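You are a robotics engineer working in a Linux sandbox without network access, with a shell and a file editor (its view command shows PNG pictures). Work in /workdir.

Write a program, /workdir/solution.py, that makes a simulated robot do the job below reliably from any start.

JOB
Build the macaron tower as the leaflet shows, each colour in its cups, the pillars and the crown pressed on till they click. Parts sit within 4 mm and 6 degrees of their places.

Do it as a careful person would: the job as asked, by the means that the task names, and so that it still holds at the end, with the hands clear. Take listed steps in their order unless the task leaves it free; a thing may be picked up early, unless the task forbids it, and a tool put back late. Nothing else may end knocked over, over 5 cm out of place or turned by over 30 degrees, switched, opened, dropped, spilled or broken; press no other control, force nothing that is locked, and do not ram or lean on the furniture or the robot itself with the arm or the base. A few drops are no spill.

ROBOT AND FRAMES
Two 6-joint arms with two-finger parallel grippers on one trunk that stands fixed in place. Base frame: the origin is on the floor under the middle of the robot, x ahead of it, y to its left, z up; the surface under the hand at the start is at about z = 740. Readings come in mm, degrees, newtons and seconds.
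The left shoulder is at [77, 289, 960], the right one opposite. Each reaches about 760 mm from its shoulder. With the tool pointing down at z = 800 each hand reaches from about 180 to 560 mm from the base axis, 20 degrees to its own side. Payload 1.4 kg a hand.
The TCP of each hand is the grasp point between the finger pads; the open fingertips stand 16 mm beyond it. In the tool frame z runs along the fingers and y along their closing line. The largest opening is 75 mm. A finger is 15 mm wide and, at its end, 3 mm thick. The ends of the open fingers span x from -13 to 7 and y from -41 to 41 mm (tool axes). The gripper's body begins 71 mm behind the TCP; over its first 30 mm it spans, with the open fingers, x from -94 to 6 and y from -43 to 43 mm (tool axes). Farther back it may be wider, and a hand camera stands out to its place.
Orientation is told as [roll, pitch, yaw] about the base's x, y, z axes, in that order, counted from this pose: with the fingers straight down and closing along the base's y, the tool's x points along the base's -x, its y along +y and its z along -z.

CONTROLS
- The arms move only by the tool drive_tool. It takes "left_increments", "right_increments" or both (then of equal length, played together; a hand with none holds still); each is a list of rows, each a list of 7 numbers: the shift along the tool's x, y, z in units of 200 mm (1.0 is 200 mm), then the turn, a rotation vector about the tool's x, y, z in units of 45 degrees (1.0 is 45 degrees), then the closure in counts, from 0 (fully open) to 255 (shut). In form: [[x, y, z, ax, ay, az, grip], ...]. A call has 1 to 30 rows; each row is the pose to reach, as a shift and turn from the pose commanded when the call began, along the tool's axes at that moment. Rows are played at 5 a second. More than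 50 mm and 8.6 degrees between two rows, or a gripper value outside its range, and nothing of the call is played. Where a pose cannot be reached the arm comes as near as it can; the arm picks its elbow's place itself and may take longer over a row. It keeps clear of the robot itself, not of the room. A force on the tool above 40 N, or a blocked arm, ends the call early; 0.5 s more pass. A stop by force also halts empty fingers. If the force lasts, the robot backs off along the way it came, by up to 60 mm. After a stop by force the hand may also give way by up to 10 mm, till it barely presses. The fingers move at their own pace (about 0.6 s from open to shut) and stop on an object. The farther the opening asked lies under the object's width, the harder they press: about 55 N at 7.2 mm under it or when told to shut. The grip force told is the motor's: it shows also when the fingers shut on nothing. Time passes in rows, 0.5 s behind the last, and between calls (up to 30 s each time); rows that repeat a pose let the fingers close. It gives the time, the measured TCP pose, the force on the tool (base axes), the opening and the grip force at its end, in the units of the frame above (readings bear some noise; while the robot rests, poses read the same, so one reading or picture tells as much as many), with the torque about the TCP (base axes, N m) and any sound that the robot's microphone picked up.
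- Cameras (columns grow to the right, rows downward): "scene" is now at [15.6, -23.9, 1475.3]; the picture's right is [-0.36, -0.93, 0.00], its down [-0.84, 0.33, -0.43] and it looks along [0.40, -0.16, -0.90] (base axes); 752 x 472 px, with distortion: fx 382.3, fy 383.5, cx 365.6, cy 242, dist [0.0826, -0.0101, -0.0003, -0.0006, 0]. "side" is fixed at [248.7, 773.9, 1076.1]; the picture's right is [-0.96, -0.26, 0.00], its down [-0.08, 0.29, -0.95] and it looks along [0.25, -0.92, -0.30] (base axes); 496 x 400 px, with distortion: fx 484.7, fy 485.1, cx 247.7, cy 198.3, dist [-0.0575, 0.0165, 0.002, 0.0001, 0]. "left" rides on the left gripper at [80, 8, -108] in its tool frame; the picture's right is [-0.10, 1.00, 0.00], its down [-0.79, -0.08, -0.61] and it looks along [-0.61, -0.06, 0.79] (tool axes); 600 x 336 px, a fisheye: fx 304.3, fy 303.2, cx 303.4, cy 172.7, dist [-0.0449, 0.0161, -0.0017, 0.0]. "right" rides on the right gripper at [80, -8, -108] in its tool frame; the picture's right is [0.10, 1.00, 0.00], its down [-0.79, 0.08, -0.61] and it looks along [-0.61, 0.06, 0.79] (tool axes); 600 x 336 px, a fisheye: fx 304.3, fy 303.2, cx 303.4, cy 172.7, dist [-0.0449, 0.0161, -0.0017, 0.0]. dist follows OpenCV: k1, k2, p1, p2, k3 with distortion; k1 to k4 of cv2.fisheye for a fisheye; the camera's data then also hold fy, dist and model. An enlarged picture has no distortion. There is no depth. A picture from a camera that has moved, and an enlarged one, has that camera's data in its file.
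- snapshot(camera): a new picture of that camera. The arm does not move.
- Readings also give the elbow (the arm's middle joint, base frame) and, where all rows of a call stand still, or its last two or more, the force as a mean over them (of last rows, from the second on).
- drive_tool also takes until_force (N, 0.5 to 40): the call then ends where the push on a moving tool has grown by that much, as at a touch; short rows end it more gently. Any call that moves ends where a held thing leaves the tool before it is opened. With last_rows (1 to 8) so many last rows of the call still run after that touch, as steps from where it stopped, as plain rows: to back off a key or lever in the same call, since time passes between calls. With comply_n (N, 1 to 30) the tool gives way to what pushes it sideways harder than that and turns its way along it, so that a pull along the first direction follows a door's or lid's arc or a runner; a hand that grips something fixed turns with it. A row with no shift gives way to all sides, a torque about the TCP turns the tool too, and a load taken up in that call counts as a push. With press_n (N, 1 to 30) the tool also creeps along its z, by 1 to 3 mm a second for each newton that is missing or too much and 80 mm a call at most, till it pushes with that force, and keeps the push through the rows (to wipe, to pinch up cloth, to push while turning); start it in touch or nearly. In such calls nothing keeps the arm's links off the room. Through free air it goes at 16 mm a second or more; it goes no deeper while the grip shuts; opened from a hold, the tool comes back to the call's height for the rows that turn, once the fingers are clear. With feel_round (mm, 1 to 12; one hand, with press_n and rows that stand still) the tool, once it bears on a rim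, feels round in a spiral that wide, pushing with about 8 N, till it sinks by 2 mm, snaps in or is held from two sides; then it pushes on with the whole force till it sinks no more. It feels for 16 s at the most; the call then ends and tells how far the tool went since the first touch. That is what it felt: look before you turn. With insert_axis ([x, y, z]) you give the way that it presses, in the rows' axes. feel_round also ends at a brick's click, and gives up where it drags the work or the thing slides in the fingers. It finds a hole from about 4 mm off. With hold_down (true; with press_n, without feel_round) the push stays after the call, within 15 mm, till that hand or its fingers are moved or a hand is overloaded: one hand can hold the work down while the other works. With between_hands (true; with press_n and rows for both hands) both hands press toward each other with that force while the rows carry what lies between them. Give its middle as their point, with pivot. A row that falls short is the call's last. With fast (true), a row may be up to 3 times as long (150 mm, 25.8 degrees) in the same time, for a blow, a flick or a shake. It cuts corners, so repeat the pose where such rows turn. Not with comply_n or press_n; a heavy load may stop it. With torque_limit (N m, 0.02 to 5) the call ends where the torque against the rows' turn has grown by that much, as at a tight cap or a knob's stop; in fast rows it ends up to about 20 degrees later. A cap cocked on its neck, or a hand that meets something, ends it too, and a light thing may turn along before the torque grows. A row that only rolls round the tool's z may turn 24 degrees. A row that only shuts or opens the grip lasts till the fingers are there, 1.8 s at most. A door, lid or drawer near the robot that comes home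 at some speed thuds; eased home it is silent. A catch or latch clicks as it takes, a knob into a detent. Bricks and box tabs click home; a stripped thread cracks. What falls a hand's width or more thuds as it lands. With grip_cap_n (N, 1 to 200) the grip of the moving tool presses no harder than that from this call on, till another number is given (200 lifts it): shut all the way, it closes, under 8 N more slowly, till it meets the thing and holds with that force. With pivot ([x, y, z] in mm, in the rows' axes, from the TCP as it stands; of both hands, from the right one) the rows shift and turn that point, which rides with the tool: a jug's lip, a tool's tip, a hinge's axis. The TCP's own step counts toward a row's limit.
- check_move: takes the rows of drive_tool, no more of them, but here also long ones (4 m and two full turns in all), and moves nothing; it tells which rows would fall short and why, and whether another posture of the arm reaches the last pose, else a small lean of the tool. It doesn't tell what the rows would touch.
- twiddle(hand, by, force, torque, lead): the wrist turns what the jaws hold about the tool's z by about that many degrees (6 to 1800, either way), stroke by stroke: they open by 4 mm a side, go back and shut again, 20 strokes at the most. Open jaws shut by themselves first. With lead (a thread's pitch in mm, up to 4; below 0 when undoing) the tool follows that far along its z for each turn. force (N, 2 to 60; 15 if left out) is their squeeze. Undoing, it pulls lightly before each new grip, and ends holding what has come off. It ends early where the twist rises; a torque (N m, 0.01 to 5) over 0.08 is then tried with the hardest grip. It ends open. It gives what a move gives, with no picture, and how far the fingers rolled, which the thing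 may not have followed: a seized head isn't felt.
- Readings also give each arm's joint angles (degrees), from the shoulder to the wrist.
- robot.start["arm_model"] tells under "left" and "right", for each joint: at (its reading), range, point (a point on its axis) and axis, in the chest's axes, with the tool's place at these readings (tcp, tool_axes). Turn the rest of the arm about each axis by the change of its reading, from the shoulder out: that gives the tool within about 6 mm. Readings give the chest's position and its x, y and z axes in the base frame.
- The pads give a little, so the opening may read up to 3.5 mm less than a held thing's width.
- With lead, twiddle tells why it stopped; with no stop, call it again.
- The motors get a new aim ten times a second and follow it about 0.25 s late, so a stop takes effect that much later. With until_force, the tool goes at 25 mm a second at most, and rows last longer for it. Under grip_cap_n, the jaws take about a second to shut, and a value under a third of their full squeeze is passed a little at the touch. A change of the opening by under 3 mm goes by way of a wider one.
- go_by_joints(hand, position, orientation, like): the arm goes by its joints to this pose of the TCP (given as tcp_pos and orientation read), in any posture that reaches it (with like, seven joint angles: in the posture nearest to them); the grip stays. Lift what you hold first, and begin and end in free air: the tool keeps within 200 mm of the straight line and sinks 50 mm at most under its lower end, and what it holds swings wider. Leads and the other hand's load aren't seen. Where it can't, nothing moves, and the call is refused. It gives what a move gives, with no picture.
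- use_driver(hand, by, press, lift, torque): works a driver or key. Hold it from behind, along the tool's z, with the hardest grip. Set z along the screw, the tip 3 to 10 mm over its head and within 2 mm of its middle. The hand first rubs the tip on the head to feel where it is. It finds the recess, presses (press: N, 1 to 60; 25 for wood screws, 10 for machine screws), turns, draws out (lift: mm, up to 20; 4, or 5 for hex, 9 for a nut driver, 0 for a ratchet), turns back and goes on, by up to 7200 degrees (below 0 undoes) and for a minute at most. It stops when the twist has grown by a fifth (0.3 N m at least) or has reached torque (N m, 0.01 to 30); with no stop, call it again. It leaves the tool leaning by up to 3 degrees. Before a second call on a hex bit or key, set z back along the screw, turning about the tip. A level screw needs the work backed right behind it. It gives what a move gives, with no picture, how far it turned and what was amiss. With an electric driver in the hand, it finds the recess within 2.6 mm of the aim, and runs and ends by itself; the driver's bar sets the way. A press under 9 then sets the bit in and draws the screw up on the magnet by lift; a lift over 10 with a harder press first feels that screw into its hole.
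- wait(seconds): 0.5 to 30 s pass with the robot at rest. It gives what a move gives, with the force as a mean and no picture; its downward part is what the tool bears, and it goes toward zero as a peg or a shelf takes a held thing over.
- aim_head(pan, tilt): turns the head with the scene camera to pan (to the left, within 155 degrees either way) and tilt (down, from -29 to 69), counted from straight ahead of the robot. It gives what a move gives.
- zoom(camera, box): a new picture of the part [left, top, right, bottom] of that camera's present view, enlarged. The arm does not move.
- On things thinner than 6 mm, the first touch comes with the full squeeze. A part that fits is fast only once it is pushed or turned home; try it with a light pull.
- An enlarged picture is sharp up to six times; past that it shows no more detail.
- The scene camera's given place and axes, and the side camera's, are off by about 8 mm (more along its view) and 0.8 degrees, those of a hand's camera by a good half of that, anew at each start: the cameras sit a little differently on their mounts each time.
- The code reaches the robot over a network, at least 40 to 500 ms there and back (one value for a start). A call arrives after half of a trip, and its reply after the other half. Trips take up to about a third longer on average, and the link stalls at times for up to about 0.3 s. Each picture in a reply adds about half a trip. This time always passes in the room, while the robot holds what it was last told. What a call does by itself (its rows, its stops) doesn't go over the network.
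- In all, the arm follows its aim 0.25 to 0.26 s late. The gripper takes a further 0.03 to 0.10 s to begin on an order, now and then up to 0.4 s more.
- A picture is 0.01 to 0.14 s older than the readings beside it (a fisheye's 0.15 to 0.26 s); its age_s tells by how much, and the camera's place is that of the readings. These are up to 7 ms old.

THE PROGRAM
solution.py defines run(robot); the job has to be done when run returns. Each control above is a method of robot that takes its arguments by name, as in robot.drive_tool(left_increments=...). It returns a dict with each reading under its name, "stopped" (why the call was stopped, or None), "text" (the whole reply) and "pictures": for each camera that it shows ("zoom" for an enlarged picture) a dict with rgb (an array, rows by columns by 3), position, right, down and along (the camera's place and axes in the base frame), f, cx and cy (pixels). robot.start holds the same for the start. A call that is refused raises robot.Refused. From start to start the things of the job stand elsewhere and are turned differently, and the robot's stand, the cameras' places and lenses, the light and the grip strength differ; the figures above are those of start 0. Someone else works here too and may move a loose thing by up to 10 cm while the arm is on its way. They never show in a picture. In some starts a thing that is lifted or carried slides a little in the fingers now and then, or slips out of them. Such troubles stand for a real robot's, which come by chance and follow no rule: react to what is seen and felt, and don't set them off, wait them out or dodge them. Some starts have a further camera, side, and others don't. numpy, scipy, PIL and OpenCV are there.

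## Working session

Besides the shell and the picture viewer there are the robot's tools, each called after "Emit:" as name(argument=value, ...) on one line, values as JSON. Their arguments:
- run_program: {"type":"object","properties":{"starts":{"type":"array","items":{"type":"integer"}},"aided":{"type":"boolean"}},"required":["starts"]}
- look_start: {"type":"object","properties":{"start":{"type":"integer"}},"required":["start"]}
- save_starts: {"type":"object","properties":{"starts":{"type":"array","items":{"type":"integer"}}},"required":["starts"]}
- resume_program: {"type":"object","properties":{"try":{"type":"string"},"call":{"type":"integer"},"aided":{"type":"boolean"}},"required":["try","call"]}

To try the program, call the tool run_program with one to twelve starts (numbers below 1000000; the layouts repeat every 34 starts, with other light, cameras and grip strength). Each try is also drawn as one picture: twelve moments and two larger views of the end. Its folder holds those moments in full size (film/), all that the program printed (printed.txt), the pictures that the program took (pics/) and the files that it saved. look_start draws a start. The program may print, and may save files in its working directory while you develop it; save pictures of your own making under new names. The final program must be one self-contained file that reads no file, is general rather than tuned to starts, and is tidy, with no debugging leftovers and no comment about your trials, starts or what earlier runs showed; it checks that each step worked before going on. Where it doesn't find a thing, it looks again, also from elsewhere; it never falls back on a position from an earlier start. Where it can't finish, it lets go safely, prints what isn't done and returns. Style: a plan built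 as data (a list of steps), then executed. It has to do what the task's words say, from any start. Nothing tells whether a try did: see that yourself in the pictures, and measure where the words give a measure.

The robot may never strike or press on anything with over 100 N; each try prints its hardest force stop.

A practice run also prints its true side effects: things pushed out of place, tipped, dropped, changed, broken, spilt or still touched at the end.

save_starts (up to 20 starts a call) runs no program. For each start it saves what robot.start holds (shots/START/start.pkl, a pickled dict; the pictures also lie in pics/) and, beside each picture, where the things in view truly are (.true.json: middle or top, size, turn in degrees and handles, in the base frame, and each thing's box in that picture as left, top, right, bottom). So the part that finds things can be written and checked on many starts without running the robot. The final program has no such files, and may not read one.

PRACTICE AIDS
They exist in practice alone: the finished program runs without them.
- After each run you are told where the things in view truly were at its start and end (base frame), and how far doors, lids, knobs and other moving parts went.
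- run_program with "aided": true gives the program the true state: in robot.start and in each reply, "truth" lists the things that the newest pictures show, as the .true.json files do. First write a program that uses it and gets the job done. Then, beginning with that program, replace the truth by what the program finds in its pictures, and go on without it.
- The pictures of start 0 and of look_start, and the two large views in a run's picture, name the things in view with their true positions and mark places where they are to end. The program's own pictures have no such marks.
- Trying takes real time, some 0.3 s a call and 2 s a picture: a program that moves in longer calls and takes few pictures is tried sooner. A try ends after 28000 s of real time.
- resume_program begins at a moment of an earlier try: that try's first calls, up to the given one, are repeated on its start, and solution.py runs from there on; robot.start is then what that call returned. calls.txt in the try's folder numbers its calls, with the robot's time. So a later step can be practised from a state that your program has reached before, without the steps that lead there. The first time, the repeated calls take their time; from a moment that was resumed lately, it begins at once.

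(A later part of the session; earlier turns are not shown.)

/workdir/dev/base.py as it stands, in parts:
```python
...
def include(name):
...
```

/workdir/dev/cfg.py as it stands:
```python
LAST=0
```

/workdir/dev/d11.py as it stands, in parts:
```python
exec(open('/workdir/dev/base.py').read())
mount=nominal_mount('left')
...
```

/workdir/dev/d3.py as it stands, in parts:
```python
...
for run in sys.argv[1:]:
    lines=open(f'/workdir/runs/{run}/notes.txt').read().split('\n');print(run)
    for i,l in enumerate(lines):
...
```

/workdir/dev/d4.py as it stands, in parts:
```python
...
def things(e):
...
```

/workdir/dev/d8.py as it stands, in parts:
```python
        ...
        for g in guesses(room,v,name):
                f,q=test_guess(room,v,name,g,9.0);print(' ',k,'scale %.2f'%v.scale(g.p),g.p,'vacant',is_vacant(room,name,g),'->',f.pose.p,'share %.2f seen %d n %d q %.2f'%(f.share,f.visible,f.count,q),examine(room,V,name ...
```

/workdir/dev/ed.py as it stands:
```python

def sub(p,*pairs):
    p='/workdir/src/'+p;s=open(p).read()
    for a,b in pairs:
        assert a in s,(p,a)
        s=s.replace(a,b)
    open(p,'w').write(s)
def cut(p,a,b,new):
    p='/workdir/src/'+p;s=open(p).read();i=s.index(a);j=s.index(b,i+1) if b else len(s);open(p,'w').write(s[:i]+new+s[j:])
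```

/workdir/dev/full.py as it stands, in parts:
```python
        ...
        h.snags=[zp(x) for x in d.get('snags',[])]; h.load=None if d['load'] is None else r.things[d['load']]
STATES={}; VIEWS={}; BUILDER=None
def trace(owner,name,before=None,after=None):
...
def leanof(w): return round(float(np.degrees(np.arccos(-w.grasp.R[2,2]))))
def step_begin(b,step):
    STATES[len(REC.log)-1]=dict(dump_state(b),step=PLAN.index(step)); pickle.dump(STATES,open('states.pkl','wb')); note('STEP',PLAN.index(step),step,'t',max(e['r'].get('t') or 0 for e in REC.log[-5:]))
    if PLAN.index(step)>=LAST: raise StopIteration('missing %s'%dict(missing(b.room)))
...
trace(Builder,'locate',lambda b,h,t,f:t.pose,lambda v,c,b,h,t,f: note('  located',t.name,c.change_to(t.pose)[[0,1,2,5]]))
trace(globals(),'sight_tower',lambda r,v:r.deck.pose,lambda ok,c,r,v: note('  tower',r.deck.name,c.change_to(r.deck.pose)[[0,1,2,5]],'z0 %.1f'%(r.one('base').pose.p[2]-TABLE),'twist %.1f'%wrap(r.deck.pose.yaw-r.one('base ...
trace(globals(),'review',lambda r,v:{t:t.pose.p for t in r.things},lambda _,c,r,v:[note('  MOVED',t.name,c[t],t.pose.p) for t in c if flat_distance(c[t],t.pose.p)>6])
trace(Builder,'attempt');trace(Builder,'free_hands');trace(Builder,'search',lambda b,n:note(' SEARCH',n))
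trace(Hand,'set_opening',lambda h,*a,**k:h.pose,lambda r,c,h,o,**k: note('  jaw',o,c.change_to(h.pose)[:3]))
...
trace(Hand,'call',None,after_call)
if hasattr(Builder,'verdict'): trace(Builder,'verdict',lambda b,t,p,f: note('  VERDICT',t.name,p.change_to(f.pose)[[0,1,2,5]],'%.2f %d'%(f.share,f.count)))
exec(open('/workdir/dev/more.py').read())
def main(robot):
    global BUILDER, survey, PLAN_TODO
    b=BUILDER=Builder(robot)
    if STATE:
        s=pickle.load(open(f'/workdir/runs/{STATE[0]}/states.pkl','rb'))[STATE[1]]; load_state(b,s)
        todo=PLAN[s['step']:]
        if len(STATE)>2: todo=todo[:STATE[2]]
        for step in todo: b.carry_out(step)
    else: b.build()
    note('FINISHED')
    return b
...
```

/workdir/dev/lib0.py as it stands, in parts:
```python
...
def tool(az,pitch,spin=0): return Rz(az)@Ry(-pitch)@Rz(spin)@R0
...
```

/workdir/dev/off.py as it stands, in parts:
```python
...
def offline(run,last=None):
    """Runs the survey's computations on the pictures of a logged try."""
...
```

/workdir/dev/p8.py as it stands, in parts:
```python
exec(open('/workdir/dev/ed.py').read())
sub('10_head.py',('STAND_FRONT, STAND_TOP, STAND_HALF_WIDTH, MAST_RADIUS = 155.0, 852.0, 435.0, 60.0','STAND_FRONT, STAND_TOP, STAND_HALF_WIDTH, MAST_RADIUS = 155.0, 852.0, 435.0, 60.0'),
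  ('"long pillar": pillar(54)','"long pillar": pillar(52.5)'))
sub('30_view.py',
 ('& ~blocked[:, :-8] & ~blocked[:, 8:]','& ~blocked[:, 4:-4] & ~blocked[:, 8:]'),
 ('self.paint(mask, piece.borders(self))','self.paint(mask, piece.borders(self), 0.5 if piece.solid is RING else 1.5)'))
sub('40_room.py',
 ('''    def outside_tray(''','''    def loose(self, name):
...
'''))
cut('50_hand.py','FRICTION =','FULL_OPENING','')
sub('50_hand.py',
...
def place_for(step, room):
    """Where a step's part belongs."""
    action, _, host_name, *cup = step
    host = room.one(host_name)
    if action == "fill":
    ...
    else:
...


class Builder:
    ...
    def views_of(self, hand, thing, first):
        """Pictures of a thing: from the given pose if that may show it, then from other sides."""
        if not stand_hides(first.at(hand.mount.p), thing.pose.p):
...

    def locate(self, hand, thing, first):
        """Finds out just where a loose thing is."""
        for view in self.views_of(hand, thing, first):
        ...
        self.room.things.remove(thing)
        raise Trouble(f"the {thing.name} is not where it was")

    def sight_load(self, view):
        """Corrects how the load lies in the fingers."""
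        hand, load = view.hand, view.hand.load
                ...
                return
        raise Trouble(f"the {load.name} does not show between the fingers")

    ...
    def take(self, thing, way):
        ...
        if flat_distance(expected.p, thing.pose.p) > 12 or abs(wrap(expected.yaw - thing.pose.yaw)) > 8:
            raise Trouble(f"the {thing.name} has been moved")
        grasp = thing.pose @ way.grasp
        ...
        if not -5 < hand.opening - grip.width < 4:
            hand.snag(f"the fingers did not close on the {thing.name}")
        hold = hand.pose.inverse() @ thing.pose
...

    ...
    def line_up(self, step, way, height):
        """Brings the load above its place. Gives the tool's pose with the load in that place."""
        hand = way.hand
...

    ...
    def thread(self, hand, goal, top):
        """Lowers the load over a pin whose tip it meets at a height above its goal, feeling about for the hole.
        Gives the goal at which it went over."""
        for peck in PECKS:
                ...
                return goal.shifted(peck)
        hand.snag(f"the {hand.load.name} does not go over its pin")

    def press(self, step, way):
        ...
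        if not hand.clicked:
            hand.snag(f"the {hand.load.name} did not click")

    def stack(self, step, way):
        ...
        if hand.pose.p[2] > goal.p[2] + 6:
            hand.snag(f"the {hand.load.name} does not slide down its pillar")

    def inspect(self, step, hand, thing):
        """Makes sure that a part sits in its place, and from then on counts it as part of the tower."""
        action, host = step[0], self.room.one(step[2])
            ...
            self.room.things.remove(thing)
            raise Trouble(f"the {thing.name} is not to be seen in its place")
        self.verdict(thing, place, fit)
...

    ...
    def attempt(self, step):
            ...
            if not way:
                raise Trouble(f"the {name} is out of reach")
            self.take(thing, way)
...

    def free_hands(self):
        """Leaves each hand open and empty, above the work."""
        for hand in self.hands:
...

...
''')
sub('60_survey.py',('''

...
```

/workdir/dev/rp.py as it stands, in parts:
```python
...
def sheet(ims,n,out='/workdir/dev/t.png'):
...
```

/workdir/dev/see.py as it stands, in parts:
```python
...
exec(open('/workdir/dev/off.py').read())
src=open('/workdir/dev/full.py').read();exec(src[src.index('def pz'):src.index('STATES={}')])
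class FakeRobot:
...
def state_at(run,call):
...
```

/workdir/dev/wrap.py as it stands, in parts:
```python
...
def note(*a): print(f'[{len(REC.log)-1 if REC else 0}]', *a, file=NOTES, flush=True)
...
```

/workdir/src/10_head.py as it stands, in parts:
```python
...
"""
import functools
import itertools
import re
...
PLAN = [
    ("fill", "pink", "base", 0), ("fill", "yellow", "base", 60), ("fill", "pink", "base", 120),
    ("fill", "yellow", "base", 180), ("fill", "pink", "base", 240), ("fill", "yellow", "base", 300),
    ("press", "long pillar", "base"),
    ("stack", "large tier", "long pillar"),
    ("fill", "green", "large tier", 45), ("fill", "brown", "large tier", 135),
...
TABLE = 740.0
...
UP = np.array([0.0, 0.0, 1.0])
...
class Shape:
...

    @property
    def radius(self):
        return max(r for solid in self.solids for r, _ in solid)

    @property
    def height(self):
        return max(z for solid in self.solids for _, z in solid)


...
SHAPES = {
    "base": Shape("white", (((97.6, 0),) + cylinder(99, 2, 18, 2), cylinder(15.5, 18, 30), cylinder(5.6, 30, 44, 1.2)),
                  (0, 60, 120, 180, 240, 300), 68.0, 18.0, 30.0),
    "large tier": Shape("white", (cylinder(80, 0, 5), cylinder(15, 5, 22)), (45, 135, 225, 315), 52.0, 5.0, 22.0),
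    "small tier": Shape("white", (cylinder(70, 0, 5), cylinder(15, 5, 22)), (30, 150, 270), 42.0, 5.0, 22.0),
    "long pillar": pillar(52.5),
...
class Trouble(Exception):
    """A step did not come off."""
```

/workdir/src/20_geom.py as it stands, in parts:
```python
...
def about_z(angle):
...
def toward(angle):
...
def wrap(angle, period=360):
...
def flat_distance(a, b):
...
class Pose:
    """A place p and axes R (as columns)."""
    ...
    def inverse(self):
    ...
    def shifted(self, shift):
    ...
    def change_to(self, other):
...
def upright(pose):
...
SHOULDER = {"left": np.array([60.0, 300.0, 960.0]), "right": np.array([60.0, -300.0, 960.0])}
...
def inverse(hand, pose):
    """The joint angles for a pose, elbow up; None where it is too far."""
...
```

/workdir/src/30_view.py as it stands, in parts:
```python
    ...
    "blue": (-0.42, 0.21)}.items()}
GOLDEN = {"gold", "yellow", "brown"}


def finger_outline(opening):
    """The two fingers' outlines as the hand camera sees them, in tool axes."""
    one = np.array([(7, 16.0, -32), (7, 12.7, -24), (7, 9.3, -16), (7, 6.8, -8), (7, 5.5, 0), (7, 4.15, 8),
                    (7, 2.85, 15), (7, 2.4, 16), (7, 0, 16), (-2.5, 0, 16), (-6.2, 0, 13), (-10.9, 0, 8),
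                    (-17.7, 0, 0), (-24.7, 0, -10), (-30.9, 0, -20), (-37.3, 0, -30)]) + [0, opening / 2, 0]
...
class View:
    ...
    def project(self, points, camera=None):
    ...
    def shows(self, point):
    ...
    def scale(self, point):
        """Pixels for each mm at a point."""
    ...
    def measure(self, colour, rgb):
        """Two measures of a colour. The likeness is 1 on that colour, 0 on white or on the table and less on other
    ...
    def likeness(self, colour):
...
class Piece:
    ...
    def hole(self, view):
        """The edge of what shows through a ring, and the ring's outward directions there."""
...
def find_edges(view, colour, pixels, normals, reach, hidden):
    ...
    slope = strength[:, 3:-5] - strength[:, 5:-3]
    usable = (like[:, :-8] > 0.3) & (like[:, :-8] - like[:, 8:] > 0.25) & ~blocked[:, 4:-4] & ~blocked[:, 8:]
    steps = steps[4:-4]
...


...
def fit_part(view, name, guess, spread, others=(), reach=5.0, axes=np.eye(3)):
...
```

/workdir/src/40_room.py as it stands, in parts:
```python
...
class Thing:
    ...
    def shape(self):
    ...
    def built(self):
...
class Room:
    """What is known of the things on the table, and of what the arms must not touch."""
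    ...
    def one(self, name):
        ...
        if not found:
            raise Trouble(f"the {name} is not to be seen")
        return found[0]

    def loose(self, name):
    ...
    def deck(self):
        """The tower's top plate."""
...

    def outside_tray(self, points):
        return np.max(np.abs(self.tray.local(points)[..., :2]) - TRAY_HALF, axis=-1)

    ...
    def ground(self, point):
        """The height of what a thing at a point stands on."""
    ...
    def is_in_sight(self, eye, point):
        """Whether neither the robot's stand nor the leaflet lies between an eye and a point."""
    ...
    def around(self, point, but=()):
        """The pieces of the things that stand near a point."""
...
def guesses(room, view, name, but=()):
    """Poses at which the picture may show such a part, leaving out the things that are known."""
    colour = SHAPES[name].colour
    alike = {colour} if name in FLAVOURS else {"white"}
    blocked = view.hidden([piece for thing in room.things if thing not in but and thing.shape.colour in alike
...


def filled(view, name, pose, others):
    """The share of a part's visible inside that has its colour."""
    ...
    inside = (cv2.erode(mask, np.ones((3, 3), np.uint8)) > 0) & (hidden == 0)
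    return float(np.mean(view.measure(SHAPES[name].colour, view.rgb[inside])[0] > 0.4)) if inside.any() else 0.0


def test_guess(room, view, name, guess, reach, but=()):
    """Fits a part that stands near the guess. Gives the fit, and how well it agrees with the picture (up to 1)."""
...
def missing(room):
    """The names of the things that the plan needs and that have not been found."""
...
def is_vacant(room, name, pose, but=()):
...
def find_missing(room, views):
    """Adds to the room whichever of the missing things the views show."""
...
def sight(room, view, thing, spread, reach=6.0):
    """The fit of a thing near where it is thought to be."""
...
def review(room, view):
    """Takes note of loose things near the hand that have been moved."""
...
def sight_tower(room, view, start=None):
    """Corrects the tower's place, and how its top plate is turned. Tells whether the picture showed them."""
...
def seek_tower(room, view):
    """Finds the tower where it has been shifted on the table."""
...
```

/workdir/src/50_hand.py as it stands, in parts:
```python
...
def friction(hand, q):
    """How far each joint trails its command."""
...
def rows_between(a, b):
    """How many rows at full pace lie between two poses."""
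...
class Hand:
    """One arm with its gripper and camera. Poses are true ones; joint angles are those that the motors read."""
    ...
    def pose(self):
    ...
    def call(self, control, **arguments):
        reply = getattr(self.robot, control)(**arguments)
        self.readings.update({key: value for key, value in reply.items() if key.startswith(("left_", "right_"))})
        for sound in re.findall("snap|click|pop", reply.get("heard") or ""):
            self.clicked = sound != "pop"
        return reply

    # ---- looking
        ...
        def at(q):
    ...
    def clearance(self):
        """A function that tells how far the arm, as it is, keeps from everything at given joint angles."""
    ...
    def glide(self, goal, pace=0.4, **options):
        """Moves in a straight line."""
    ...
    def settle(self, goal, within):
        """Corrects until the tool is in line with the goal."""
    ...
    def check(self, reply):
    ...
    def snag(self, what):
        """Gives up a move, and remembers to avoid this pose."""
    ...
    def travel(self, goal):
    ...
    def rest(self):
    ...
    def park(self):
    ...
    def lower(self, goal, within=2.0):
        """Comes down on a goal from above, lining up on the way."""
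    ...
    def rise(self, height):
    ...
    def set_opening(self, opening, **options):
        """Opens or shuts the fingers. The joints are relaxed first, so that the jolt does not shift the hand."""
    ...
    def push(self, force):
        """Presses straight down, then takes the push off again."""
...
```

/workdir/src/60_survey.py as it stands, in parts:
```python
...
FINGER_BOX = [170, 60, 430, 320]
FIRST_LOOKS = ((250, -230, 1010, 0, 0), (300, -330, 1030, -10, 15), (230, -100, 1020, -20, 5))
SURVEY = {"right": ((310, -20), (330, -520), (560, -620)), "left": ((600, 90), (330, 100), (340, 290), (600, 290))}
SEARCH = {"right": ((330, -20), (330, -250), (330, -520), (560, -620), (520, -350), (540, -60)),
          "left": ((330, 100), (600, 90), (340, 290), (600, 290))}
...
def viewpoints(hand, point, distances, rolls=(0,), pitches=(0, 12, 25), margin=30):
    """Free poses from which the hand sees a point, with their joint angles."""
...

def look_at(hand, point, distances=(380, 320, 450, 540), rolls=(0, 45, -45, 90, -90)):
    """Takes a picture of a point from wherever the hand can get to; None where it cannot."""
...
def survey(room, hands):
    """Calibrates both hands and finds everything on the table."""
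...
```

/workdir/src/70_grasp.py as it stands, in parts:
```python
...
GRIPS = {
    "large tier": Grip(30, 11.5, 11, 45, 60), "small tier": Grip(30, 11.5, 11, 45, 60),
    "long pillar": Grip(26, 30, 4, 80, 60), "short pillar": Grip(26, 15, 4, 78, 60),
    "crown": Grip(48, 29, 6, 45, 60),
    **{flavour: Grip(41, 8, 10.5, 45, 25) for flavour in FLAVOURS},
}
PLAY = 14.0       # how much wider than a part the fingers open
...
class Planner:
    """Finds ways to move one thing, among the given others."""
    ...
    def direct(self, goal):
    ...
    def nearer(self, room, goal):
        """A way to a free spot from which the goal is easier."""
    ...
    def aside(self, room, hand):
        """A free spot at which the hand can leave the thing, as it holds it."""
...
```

View /workdir/dev/t.png

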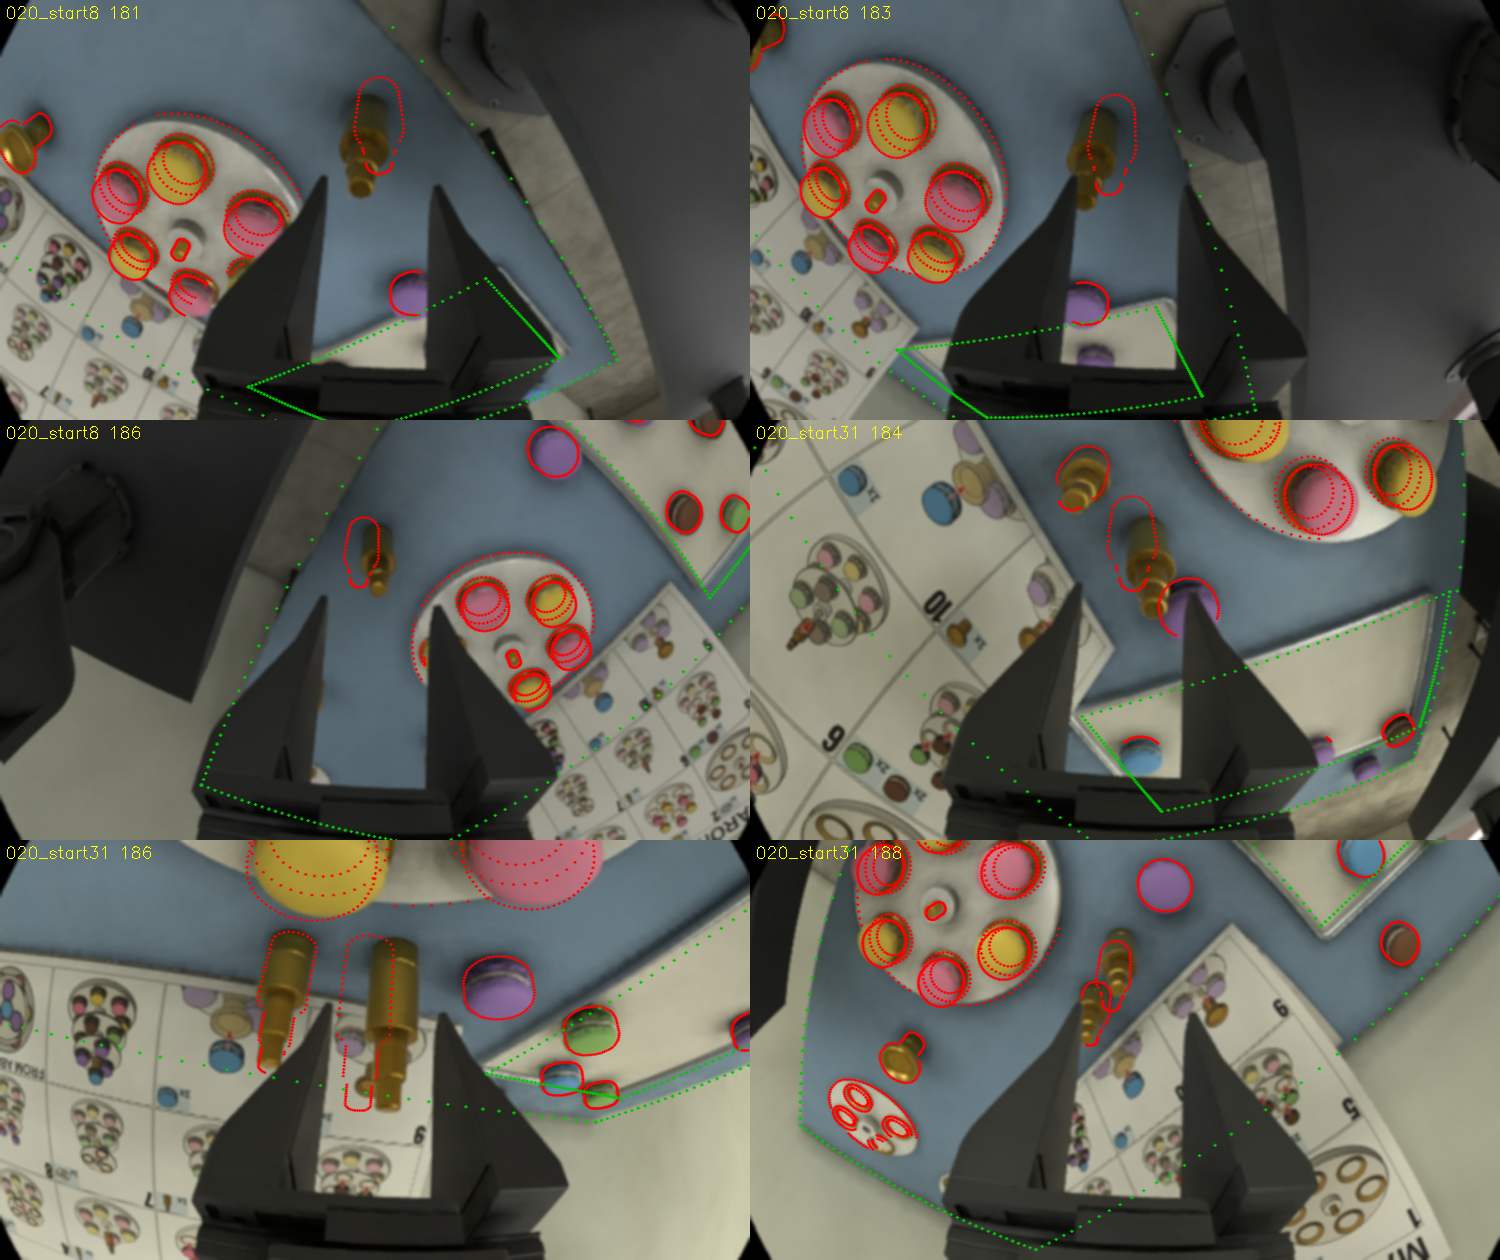

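```bash
cd /workdir; cat > dev/x.py <<'E'
exec(open('/workdir/dev/base.py').read());include('see')
ims=[]
for run,cs in (('020_start8',(181,183,186)),('020_start31',(184,186,188))):
  for c in cs:
    b,v,e=state_at(run,c);t=b.room.one('long pillar')
    f=sight(b.room,v,t,[5,5,2,1,1,4]);print(run,c,'sight %.2f %d'%(f.share,f.count),t.pose.p,f.pose.p)
    for g in guesses(b.room,v,t.name,[t]):
        if flat_distance(g.p,t.pose.p)<60:
            f,q=test_guess(b.room,v,t.name,g,9.0,[t]);print('   ',g.p,f.pose.p,'%.2f %d q %.2f'%(f.share,f.count,q),'scale %.2f'%v.scale(g.p),is_vacant(b.room,t.name,g,[t]))
    u=v.project(t.pose.p+40*UP).astype(int);L=np.clip(v.likeness('gold'),0,1)
    box=np.s_[max(u[1]-80,0):max(u[1]-80,0)+160,u[0]-60:u[0]+60]
    ims+=[cv2.resize(np.hstack([v.rgb[box][...,::-1],np.repeat(L[box][...,None]*255,3,2)]).astype('u1'),None,fx=2,fy=2)]
sheet(ims,3)
for c in (55,57,62,69):
    b,v,e=state_at('020_start0',c);p=b.room.deck.pose;print(c,seek_tower(b.room,v),p.change_to(b.room.deck.pose))
E
python3 dev/x.py
```

```text
020_start8 181 sight 0.00 0 [ 230.59 -286.63  740.  ] [ 230.59 -286.63  740.  ]
    [ 241.   -282.36  740.  ] [ 243.72 -282.74  741.64] 0.70 46 q 0.58 scale 1.24 True
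    [ 247.47 -275.5   740.  ] [ 243.86 -282.5   741.36] 0.70 46 q 0.58 scale 1.21 True
    [ 253.94 -268.63  740.  ] [ 258.97 -264.12  740.35] 0.23 16 q 0.13 scale 1.19 True
020_start8 183 sight 0.00 0 [ 230.59 -286.63  740.  ] [ 230.59 -286.63  740.  ]
    [ 240.65 -284.79  740.  ] [ 243.62 -283.07  740.87] 0.62 32 q 0.52 scale 1.22 True
    [ 245.76 -276.2   740.  ] [ 243.75 -282.91  740.65] 0.62 32 q 0.52 scale 1.20 True
    [ 250.88 -267.61  740.  ] [ 260.42 -262.59  740.23] 0.27 12 q 0.21 scale 1.17 True
020_start8 186 sight 0.00 0 [ 230.59 -286.63  740.  ] [ 230.59 -286.63  740.  ]
    [ 243.8  -284.52  740.  ] [ 243.95 -285.38  740.75] 0.77 50 q 0.66 scale 0.93 True
    [ 248.36 -292.44  740.  ] [ 244.04 -285.53  740.52] 0.75 49 q 0.65 scale 0.91 True
    [ 252.92 -300.36  740.  ] [ 254.79 -305.76  740.41] 0.20 14 q 0.11 scale 0.90 True
020_start31 184 sight 0.00 0 [ 430.92 -204.93  740.  ] [ 430.92 -204.93  740.  ]
    [ 437.9 -247.4  740. ] [ 438.18 -247.78  739.93] 0.48 12 q 0.11 scale 1.32 False
    [ 441.56 -244.2   740.  ] [ 441.56 -244.2   740.  ] 0.00 0 q 0.00 scale 1.31 False
    [ 445.22 -241.    740.  ] [ 445.22 -241.    740.  ] 0.00 0 q 0.00 scale 1.30 False
    [ 429.11 -191.09  740.  ] [ 426.87 -188.37  741.33] 0.68 44 q 0.55 scale 1.23 True
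    [ 431.89 -182.23  740.  ] [ 427.11 -187.47  740.74] 0.65 42 q 0.53 scale 1.21 True
    [ 434.67 -173.38  740.  ] [ 436.07 -166.86  740.26] 0.22 15 q 0.13 scale 1.19 True
    [ 429.96 -179.77  740.  ] [ 427.1  -187.37  740.64] 0.66 43 q 0.54 scale 1.21 True
    [ 432.82 -169.78  740.  ] [ 432.24 -166.35  740.1 ] 0.13 9 q 0.08 scale 1.18 True
    [ 435.69 -159.79  740.  ] [ 432.72 -166.43  739.98] 0.14 10 q 0.09 scale 1.16 True
020_start31 186 sight 0.00 0 [ 430.92 -204.93  740.  ] [ 430.92 -204.93  740.  ]
    [ 412.35 -197.2   740.  ] [ 428.06 -191.37  739.36] 0.95 87 q 0.92 scale 1.55 True
    [ 445.15 -185.56  740.  ] [ 428.47 -191.19  739.18] 0.93 86 q 0.91 scale 1.36 True
    [ 477.96 -173.92  740.  ] [ 468.18 -180.41  740.83] 0.20 19 q 0.18 scale 1.20 True
    [ 401.44 -246.94  740.  ] [ 401.44 -246.94  740.  ] 0.00 0 q 0.00 scale 1.68 True
    [ 431.71 -246.86  740.  ] [ 431.71 -246.86  740.  ] 0.00 0 q 0.00 scale 1.48 False
    [ 461.98 -246.78  740.  ] [ 461.98 -246.78  740.  ] 0.00 0 q 0.00 scale 1.32 True
    [ 451.35 -183.18  740.  ] [ 428.57 -191.15  739.14] 0.95 87 q 0.92 scale 1.32 True
020_start31 188 sight 0.35 17 [ 430.92 -204.93  740.  ] [ 436.82 -208.35  740.56]
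    [ 426.51 -192.32  740.  ] [ 426.91 -193.23  740.2 ] 0.65 35 q 0.50 scale 0.95 True
    [ 431.15 -198.66  740.  ] [ 426.93 -193.3   740.02] 0.65 35 q 0.50 scale 0.94 True
    [ 435.8 -205.   740. ] [ 437.25 -208.45  740.31] 0.28 14 q 0.19 scale 0.93 True
55 True [-43.56 -34.89   2.48   0.     0.     0.04]
57 True [-43.97 -35.24   1.66   0.     0.    -0.19]
62 True [-44.18 -35.03   1.56   0.     0.    -0.04]
69 False [0. 0. 0. 0. 0. 0.]
```

View /workdir/dev/t.png

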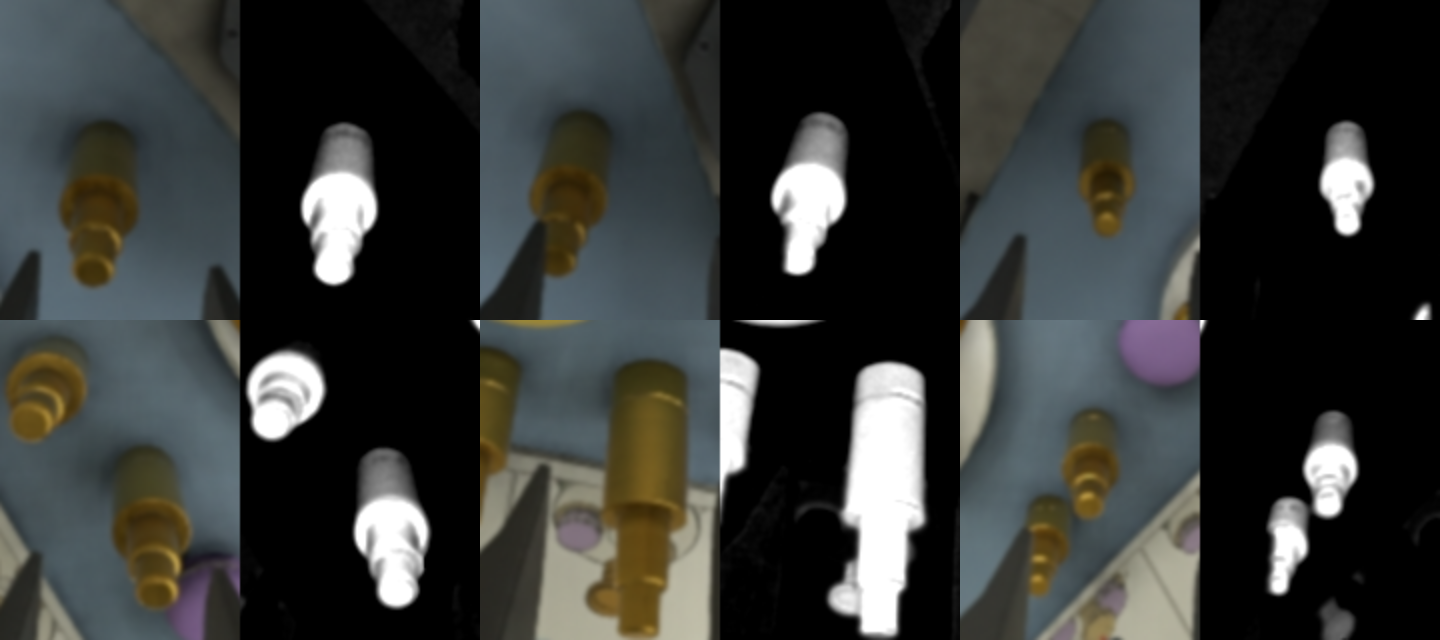

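```bash
cd /workdir; cp dev/x.py dev/x1.py; cat > dev/x.py <<'E'
exec(open('/workdir/dev/ed.py').read())
sub('30_view.py',('GOLDEN = {"gold", "yellow", "brown"}\n','''GOLDEN = {"gold", "yellow", "brown"}


def least_likeness(colour):
    """Gold mirrors what is round it, and so may look faint."""
    return 0.15 if colour == "gold" else 0.3
'''),("usable = (like[:, :-8] > 0.3) & (like[:, :-8] - like[:, 8:] > 0.25) & ~blocked[:, 4:-4] & ~blocked[:, 8:]",
"usable = (like[:, :-8] > np.maximum(like[:, 8:] + 0.25, least_likeness(colour))) & ~blocked[:, 4:-4] & ~blocked[:, 8:]"))
sub('40_room.py',("    return float(np.mean(view.measure(SHAPES[name].colour, view.rgb[inside])[0] > 0.4)) if inside.any() else 0.0",
"""    colour = SHAPES[name].colour
    return np.sum(view.measure(colour, view.rgb[inside])[0] > 1.3 * least_likeness(colour)) / max(inside.sum(), 1)"""))
E
python3 dev/x.py; python3 dev/x1.py | grep -E "q 0.[5-9]" | cut -c1-110; cat > dev/x.py <<'E'
exec(open('/workdir/dev/base.py').read());include('off')
for run in ('020_start8','020_start31'):
    St=pickle.load(open(f'/workdir/runs/{run}/states.pkl','rb'));c0=min(St);load0=load
    load=lambda r:load0(r)[:c0+1]
    room,H,V,shots,S=offline(run);load=load0
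    print([(t.name,t.pose.p,sum(s[1] is t for s in S)) for t in room.things if t.shape.colour=='gold' or t.name=='base'],missing(room))
    print([(n,p[0]) for n,p,_ in St[c0]['things'] if 'pillar' in n or n=='base'])
E
python3 dev/x.py
```

```text
    [ 241.   -282.36  740.  ] [ 243.33 -282.84  741.77] 0.86 56 q 0.81 scale 1.24 True
    [ 247.47 -275.5   740.  ] [ 243.39 -282.76  741.64] 0.86 56 q 0.81 scale 1.21 True
    [ 240.65 -284.79  740.  ] [ 243.49 -282.93  740.65] 0.91 48 q 0.86 scale 1.22 True
    [ 245.76 -276.2   740.  ] [ 243.58 -282.88  740.53] 0.87 46 q 0.82 scale 1.20 True
    [ 250.88 -267.61  740.  ] [ 243.63 -282.71  740.31] 0.89 47 q 0.84 scale 1.17 True
    [ 243.8  -284.52  740.  ] [ 243.72 -285.63  740.46] 0.99 66 q 0.94 scale 0.93 True
    [ 248.36 -292.44  740.  ] [ 243.77 -285.71  740.32] 1.00 67 q 0.96 scale 0.91 True
    [ 252.92 -300.36  740.  ] [ 243.87 -285.76  740.19] 1.00 65 q 0.96 scale 0.90 True
    [ 429.11 -191.09  740.  ] [ 426.67 -188.87  741.6 ] 0.82 53 q 0.76 scale 1.23 True
    [ 431.89 -182.23  740.  ] [ 426.65 -188.76  741.44] 0.83 54 q 0.78 scale 1.21 True
    [ 429.96 -179.77  740.  ] [ 426.62 -188.7   741.36] 0.83 54 q 0.78 scale 1.21 True
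    [ 412.35 -197.2   740.  ] [ 428.06 -191.37  739.36] 0.95 87 q 0.94 scale 1.55 True
    [ 445.15 -185.56  740.  ] [ 428.47 -191.19  739.18] 0.93 86 q 0.93 scale 1.36 True
    [ 451.35 -183.18  740.  ] [ 428.59 -191.15  739.13] 0.95 87 q 0.94 scale 1.32 True
    [ 426.51 -192.32  740.  ] [ 426.73 -193.08  740.25] 0.82 45 q 0.76 scale 0.95 True
    [ 431.15 -198.66  740.  ] [ 426.77 -193.14  740.11] 0.82 45 q 0.76 scale 0.94 True
[('base', array([ 412.75, -307.28,  740.  ]), 14), ('crown', array([ 461.58, -483.7 ,  739.95]), 10), ('short pillar', array([ 271.38, -477.47,  740.02]), 7), ('long pillar', array([ 241.7 , -283.57,  740.33]), 11)] Counter()
[('base', array([ 410.46, -310.74,  740.21])), ('long pillar', array([ 230.59, -286.63,  740.  ])), ('short pillar', array([ 260.11, -481.88,  740.  ]))]
[('base', array([ 281.73, -245.77,  740.23]), 14), ('short pillar', array([ 440.71, -246.78,  739.76]), 13), ('long pillar', array([ 427.28, -191.11,  739.9 ]), 13), ('crown', array([ 314.18, -420.27,  740.07]), 11)] Counter()
[('base', array([ 281.76, -245.96,  740.05])), ('long pillar', array([ 430.92, -204.93,  740.  ])), ('short pillar', array([ 442.37, -246.01,  740.  ]))]
```

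```bash
cd /workdir; grep -B7 "something is under" runs/020_start1/notes.txt | cut -c1-140 | head -36
```

```text
[110]   held w 39.6 off [-4.9  1.3 -4.5]
[112]   load [-2.4 -0.3 -0.3 -0.   1.4  0.1]
[113]   settled 0 [ 0.4 -0.1 -0.8]
[114]   touch [ 2.7 -3.9  6.5 -1.4 -0.9 -0. ] F [-0.2  1.1  3.5]
[116]   settled 1 [-0.9  0.  -0.5]
[117]   touch [ 2.6 -2.8  6.5 -1.  -0.7  0.1] F [-1.4  1.5  2.5]
[118]   touch [ 5.  -6.5 12.7 -2.2 -1.5 -0. ] F [-2.1  1.8  4.6]
[118]   !! TROUBLE in attempt : something is under the left hand
--
[302]   load [-1.1 -0.5 -0.2 -0.1  1.6  0.3]
[307]   settled 4 [ 3.4 -4.   4. ]
[308]   touch [  9.3 -10.1  11.7  -2.4  -2.4  -0. ] F [-5.4  5.4 15.1]
[313]   settled 4 [ 3.3 -2.4  3.2]
[314]   touch [ 2.3 -4.3 11.4 -1.2 -1.2 -0.2] F [-2.7  3.  18. ]
[319]   settled 4 [ 3.5 -2.8  2.9]
[320]   touch [ 2.7 -4.3 11.4 -1.2 -1.1 -0.1] F [-1.7  2.4 14.9]
[320]   !! TROUBLE in attempt : something is under the left hand
--
[438]   settled 1 [ 0.5  0.8 -0.1]
[439]   touch [-1.1  1.3  0.1 -0.1 -0.1 -0.1] F [-0.2  0.3  0.7]
[440]   jaw 0 [0.  0.3 0.1]
[441]   held w 39.5 off [ 0.4 -1.7 -0.2]
[443]   load [-0.  -0.5  0.5 -0.1  0.2  0. ]
[444]   settled 0 [0.6 0.6 2.3]
[445]   touch [ 0.1  0.1 10.9  0.1 -0.1 -0.1] F [-0.8  0.3  8.5]
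[445]   !! TROUBLE in attempt : something is under the left hand
--
[472]   settled 0 [-1.1 -0.9 -0.9]
[473]   touch [ 0.2 -1.2 -0.3 -0.2  0.1  0.1] F [-1.2  0.4  0.7]
[474]   jaw 0 [-0.1 -0.1 -0.1]
[475]   held w 39.7 off [-0.4  0.1  0.4]
[477]   load [-0.3 -0.1 -0.7 -0.  -0.4  0. ]
[478]   settled 0 [-0.3  0.3  3.3]
[479]   touch [ 0.2  0.4 11.5 -0.1 -0.1 -0.1] F [-2.   1.1  9.4]
[479]   !! TROUBLE in attempt : something is under the left hand
```

```bash
cd /workdir; cat > src/80_build.py <<'E'
# ---------------------------------------------------------------------------------------------- building

ATTEMPTS = 7
CLOSE_BOX = [190, 20, 415, 245]
PIN_LENGTH = 14.0
DROP = 2.0            # a macaron is let go just above its cup, so that it settles in the middle
MOST_OFF, MOST_TWIST = 2.0, 2.5
PECKS = [np.zeros(3)] + [toward(angle) * radius for radius in (1.8, 3.4) for angle in range(0, 360, 60)]


def place_for(step, room):
    """Where a step's part belongs."""
    action, _, host_name, *cup = step
    host = room.one(host_name)
    if action == "fill":
        offset = toward(cup[0]) * host.shape.cup_circle + UP * host.shape.floor
    else:
        offset = UP * host.shape.seat
    return Pose(host.pose.at(offset), room.one("base").pose.R)


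class Builder:
    def __init__(self, robot):
        self.room, readings = Room(), dict(robot.start)
        self.hands = right, left = [Hand(robot, name, readings, self.room) for name in ("right", "left")]
        right.other, left.other = left, right
        self.to_do, self.lost_at = list(PLAN), None

    # ---- seeing

    def look(self, hand):
        view = hand.look()
        review(self.room, view)
        return view

    def views_of(self, hand, thing, first=None):
        """Pictures of a thing: from the given pose if that may show it, then from other sides."""
        if first and self.room.is_in_sight(first.at(hand.mount.p), thing.pose.p):
            if np.linalg.norm(hand.pose.p - first.p) > 6:
                hand.travel(first)
            yield self.look(hand)
        for distances, rolls in (((210, 250, 300), (0, 60, -60, 90, -90)), ((330, 400), (-70, 70, 0))):
            for pose, _ in viewpoints(hand, thing.pose.p, distances, rolls, (0, 15, -12, 30, 42), 15):
                hand.travel(pose)
                yield self.look(hand)
                break

    def lose(self, thing):
        self.room.things.remove(thing)
        self.lost_at = np.array([*thing.pose.p[:2], self.room.ground(thing.pose.p)])

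    def locate(self, hand, thing, first):
        """Finds out just where a loose thing is."""
        for view in self.views_of(hand, thing, first):
            if flat_distance(thing.pose.p, self.room.deck.pose.p) < 100:
                sight_tower(self.room, view)
            for reach in (6, 16):
                fit = sight(self.room, view, thing, [reach, reach, 2, 1, 1, reach], reach)
                if fit.good and filled(view, thing.name, fit.pose, self.room.around(fit.pose.p, [thing])) > 0.5:
                    thing.pose = upright(fit.pose)
                    return
        self.lose(thing)
        raise Trouble(f"the {thing.name} is not where it was")

    def sight_load(self, view):
        """Corrects how the load lies in the fingers."""
        hand, load = view.hand, view.hand.load
        if load.shape.colour != "white":
            view = hand.look(CLOSE_BOX)
        for spread, reach in (([1.5, 0.5, 1.5, 0.5, 2, 1], 3.0), ([6, 1, 6, 2, 8, 8], 10.0)):
            fit = fit_part(view, load.name, load.pose, spread, self.room.around(load.pose.p, [load]), reach, view.tool.R)
            if fit.good:
                load.pose, hand.hold = fit.pose, view.tool.inverse() @ fit.pose
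                return
        raise Trouble(f"the {load.name} does not show between the fingers")

    def find_tower(self, hand):
        """Looks for the tower from farther off, in case it has been shifted."""
        for roll in (0, 50, -50):
            view = look_at(hand, self.room.one("base").pose.p, rolls=(roll,))
            if view and (sight_tower(self.room, view) or seek_tower(self.room, view)):
                return

    def search(self, names):
        """Looks for missing things: round the place where one was lost, then over the whole table."""
        looks = [(hand, np.array([x, y, TABLE]), ROLLS) for hand in self.hands for x, y in SEARCH[hand.name]]
        if self.lost_at is not None:
            nearest = min(self.hands, key=lambda hand: flat_distance(SHOULDER[hand.name], self.lost_at))
            looks = [(nearest, self.lost_at, (roll,)) for roll in (0, 70, -70)] + looks
        views = []
        for hand, point, rolls in looks:
            if not any(missing(self.room)[name] for name in names):
                break
            hand.other.park()
            views = [*views[-2:], *filter(None, [look_at(hand, point, rolls=rolls)])]
            find_missing(self.room, views)

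    # ---- handling

    def grasp(self, thing, way):
        hand, grip, expected = way.hand, GRIPS[thing.name], thing.pose
        hand.other.park()
        if abs(hand.opening - grip.width - PLAY) > 2:
            hand.set_opening(grip.width + PLAY)
        self.locate(hand, thing, (expected @ way.grasp).shifted(grip.rise * UP))
        if flat_distance(expected.p, thing.pose.p) > 12 or abs(wrap(expected.yaw - thing.pose.yaw)) > 8:
            raise Trouble(f"the {thing.name} has been moved")
        grasp = thing.pose @ way.grasp
        if flat_distance(hand.pose.p, grasp.p) > 15 or rows_between(hand.pose, grasp.shifted(grip.rise * UP)) > 1:
            hand.travel(grasp.shifted(grip.rise * UP))
        hand.lower(grasp)
        hand.set_opening(0, grip_cap_n=grip.force)
        if not -5 < hand.opening - grip.width < 4:
            hand.snag(f"the fingers did not close on the {thing.name}")
        hold = hand.pose.inverse() @ thing.pose
        hand.load, hand.hold, thing.host = thing, hold.shifted([0, -hold.at(UP * grip.low)[1], 0]), None

    def take(self, thing, way):
        self.grasp(thing, way)
        way.hand.rise(GRIPS[thing.name].rise)

    def let_go(self, hand):
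        thing, grip = hand.load, GRIPS[hand.load.name]
        hand.set_opening(grip.width + PLAY)
        thing.pose, hand.load = upright(thing.pose), None
        hand.rise(grip.rise)

    def put_down(self, hand, goal):
        hand.travel(goal.shifted(40 * UP) @ hand.hold.inverse())
        self.sight_load(self.look(hand))
        hand.lower(goal.shifted(-UP) @ hand.hold.inverse(), 4.0)
        self.let_go(hand)

    def line_up(self, step, way, height):
        """Brings the load above its place. Gives the tool's pose with the load in that place."""
        hand = way.hand
        hand.travel(way.goal.shifted(height * UP) @ hand.hold.inverse())
        view = self.look(hand)
        self.sight_load(view)
        if not sight_tower(self.room, view) and step[0] != "stack":
            hand.snags.append(hand.pose)
            self.find_tower(hand)
            raise Trouble("the tower does not show where it was")
        return Pose(place_for(step, self.room).p, way.goal.R) @ hand.hold.inverse()

    def fill(self, step, way):
        way.hand.lower(self.line_up(step, way, 35).shifted(DROP * UP), 1.2)

    def thread(self, hand, goal, top):
        """Lowers the load over a pin whose tip it meets at a height above its goal, feeling about for the hole.
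        Gives the goal at which it went over."""
        for peck in PECKS:
            above = goal.shifted(peck + (top + 4) * UP)
            hand.check(hand.glide(above))
            hand.settle(above, 1.0)
            hand.check(hand.glide(goal.shifted(peck + (top - 10) * UP), 0.1, touching=True))
            if hand.pose.p[2] < goal.p[2] + top - 6:
                return goal.shifted(peck)
        hand.snag(f"the {hand.load.name} does not go over its pin")

    def press(self, step, way):
        hand = way.hand
        hand.clicked = False
        goal = self.thread(hand, self.line_up(step, way, 55), PIN_LENGTH)
        hand.check(hand.glide(goal.shifted(-5 * UP), 0.1, touching=True))
        if not hand.clicked:
            hand.push(25)
        if not hand.clicked:
            hand.snag(f"the {hand.load.name} did not click")

    def stack(self, step, way):
        hand = way.hand
        goal = self.thread(hand, self.line_up(step, way, 60), PIN_LENGTH + hand.load.shape.seat)
        hand.check(hand.glide(goal.shifted(-UP), 0.1, touching=True))
        if hand.pose.p[2] > goal.p[2] + 5:
            hand.push(12)
        if hand.pose.p[2] > goal.p[2] + 6:
            hand.snag(f"the {hand.load.name} does not slide down its pillar")

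    def untwist(self, thing, way):
        """Turns the top tier back, by a macaron that sits in it."""
        hand, deck = way.hand, self.room.deck
        self.grasp(thing, way)
        swing = Pose(deck.pose.p, self.room.one("base").pose.R) @ deck.pose.inverse()
        hand.check(hand.glide(swing @ hand.pose, 0.1, touching=True))
        self.let_go(hand)

    def inspect(self, step, hand, thing, most_off):
        """Makes sure that a part sits in its place, and from then on counts it as part of the tower."""
        host, is_macaron = self.room.one(step[2]), step[0] == "fill"
        if not is_macaron:
            thing.pose, thing.host = place_for(step, self.room), host
        for view in self.views_of(hand, thing, hand.pose):
            if sight_tower(self.room, view):
                if not is_macaron and sight(self.room, view, thing, [3, 3, 3, 0.5, 0.5, 1], 4.0).good:
                    return
                place = place_for(step, self.room)
                thing.pose = Pose([*thing.pose.p[:2], place.p[2]], thing.pose.R)
                fit = is_macaron and sight(self.room, hand.look(CLOSE_BOX), thing, [3, 3, 0.3, 0.5, 0.5, 0.1], 5.0)
                if fit and fit.good:
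                    thing.pose = upright(fit.pose)
                    if flat_distance(thing.pose.p, place.p) > most_off:
                        raise Trouble(f"the {thing.name} macaron sits askew")
                    thing.host = host
                    return
        self.lose(thing)
        raise Trouble(f"the {thing.name} is not to be seen in its place")

    # ---- the steps

    def planner(self, thing):
        return Planner(self.hands, thing, [other for other in self.room.things if other is not thing])

    def fetch(self, step):
        """Takes up a step's part, after bringing it nearer where needed. Gives the way to its place."""
        name = step[1]
        for _ in range(6):
            self.search([name])
            goal = place_for(step, self.room)
            thing = min(self.room.loose(name), key=lambda thing: flat_distance(thing.pose.p, goal.p), default=None)
            if not thing:
                raise Trouble(f"the {name} is not to be seen")
            planner = self.planner(thing)
            way = planner.direct(goal)
            if way:
                self.take(thing, way)
                return way
            way = planner.nearer(self.room, goal)
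            if not way:
                break
            self.take(thing, way)
            self.put_down(way.hand, way.goal)
        raise Trouble(f"the {name} is out of reach")

    def attempt(self, step, most_off):
        way = self.fetch(step)
        thing = way.hand.load
        getattr(self, step[0])(step, way)
        self.let_go(way.hand)
        self.inspect(step, way.hand, thing, most_off)
        for _ in range(3):
            if step[0] == "fill" and thing.host is self.room.deck and abs(self.room.twist) > MOST_TWIST:
                self.untwist(thing, way)
                self.inspect(step, way.hand, thing, most_off)

    def free_hands(self):
        """Leaves each hand open and empty, above the work."""
        for hand in self.hands:
            if hand.load and hand.opening < GRIPS[hand.load.name].width - 8:
                self.lose(hand.load)
                hand.load = None
            if not hand.load and hand.grip == 255:
                hand.set_opening(max(hand.opening + PLAY, 40))
            if hand.clearance()(hand.joints) < 15:
                hand.glide(hand.pose.shifted(45 * UP))
            if hand.load:
                self.put_down(hand, self.planner(hand.load).aside(self.room, hand))

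    def carry_out(self, step):
        for tries in range(ATTEMPTS):
            try:
                if tries:
                    self.free_hands()
                return self.attempt(step, MOST_OFF + 0.25 * tries)
            except Trouble:
                if tries == ATTEMPTS - 1:
                    raise

    def build(self):
        survey(self.room, {hand.name: hand for hand in self.hands})
        self.search(list(missing(self.room)))
        base = self.room.one("base")
        base.pose = Pose(base.pose.p, about_z(-90 + wrap(base.pose.yaw + 90, 60)))
        while self.to_do:
            self.carry_out(self.to_do[0])
            self.to_do.pop(0)

    def withdraw(self):
        """Puts down whatever is held, and takes both hands away from the work."""
        for _ in range(3):
            with contextlib.suppress(Trouble):
                self.free_hands()
                for hand in self.hands:
                    hand.park()
                return
        print("The hands could not be taken back to their rest.")


def run(robot):
    builder = Builder(robot)
    try:
        builder.build()
        print("The tower is built.")
    except Trouble as trouble:
        print(f"Stopped, since {trouble}. Not done:", "; ".join(" ".join(map(str, step)) for step in builder.to_do))
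    finally:
        builder.withdraw()
E
cat > dev/x.py <<'E'
exec(open('/workdir/dev/ed.py').read())
sub('10_head.py',("import functools\n","import contextlib\nimport functools\n"))
sub('40_room.py',("    def outside_tray(",'''    @property
    def twist(self):
        """How far the top plate is turned from the way that the leaflet shows."""
        return wrap(self.deck.pose.yaw - self.one("base").pose.yaw)

    def outside_tray('''))
sub('50_hand.py',('''        reply = getattr(self.robot, control)(**arguments)
''','''        try:
            reply = getattr(self.robot, control)(**arguments)
        except self.robot.Refused as refusal:
            self.aim = self.joints + friction(self.name, self.joints) * self.slack
            raise Trouble(f"a call was refused: {refusal}") from refusal
'''),('''        for sound in re.findall''','''        if self.load:
            self.load.pose = self.pose @ self.hold
        for sound in re.findall'''))
sub('60_survey.py',("rolls=(0, 45, -45, 90, -90)):","rolls=ROLLS):"),("FIRST_LOOKS =","ROLLS = (0, 45, -45, 90, -90)\nFIRST_LOOKS ="))
s=open('/workdir/dev/full.py').read()
i=s.index("if hasattr(Builder,'verdict')");j=s.index('\n',i)
s=s[:i]+'''def after_sight(f,c,r,v,t,sp,*a):
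    if CUR and sp[0]==3: note('  VERDICT',t.name,place_for(CUR[0],r).change_to(f.pose)[:3],'%.2f %d'%(f.share,f.count))
trace(globals(),'sight',None,after_sight)
trace(Builder,'untwist',lambda b,t,w:note(' UNTWIST',b.room.twist));trace(Builder,'find_tower',lambda b,h:note(' FIND TOWER'))'''+s[j:]
s=s.replace("STATES={};","STATES={}; CUR=[];").replace("def step_begin(b,step):","def step_begin(b,step):\n    CUR[:]=[step]")
s=s.replace("trace(Builder,'search',lambda b,n:note(' SEARCH',n))","trace(Builder,'search',lambda b,n:any(missing(b.room)[x] for x in n) and note(' SEARCH',n))")
s=s.replace("def sight_tower_dummy","").replace("lambda r,v:r.deck.pose,lambda ok,c,r,v:","lambda r,v,*a:r.deck.pose,lambda ok,c,r,v,*a:")
s=s.replace("    note('FINISHED')","    b.withdraw(); note('FINISHED')")
open('/workdir/dev/full.py','w').write(s)
E
python3 dev/x.py; grep -n "sight_tower" dev/full.py | cut -c1-100; : > dev/cfg.py; ./build.sh dev/full.py; cat > dev/x.py <<'E'
exec(open('/workdir/dev/base.py').read());include('see')
# offline check of the new tower fit on old pictures
for run in ('020_start2','020_start31','020_start1'):
    lines=[l for l in open(f'/workdir/runs/{run}/notes.txt') if ' tower ' in l and 'TROUBLE' not in l]
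    out=[]
    for l in lines[-22:]:
        c=int(l[1:l.index(']')]);b,v,e=state_at(run,c);p=b.room.deck.pose;ok=sight_tower(b.room,v)
        out.append(f"{c}{'+' if 'NOT' not in l else '-'}{'+' if ok else '-'}{np.linalg.norm(p.change_to(b.room.deck.pose)[:3]):.0f}")
    print(run,*out)
E
python3 dev/x.py
```

```text
36:trace(globals(),'sight_tower',lambda r,v,*a:r.deck.pose,lambda ok,c,r,v,*a: note('  tower',r.deck
1965 solution.py
020_start2 228++2 251++4 256++1 258++1 260++4 272++2 315++1 325--0 332++2 344++3 349++2 375++3 380++1 404-+2 418++2 423++0 432++2 440++1 449++1 454-+2 456-+3 458-+4
020_start31 256++1 266++3 280++1 310++4 315++1 328++0 334++1 344--0 353++3 371++4 376++1 386++1 391++1 399-+3 413++2 418++1 429-+2 443++1 456++1 465++3 470-+1 472-+1
020_start1 243++1 268++2 273++1 282++2 287++1 339++0 344++1 346++1 348++2 363++3 381++2 384++2 407--0 413++3 426++2 431++1 463++1 468++0 499++1 504-+2 506-+2 509-+3
```

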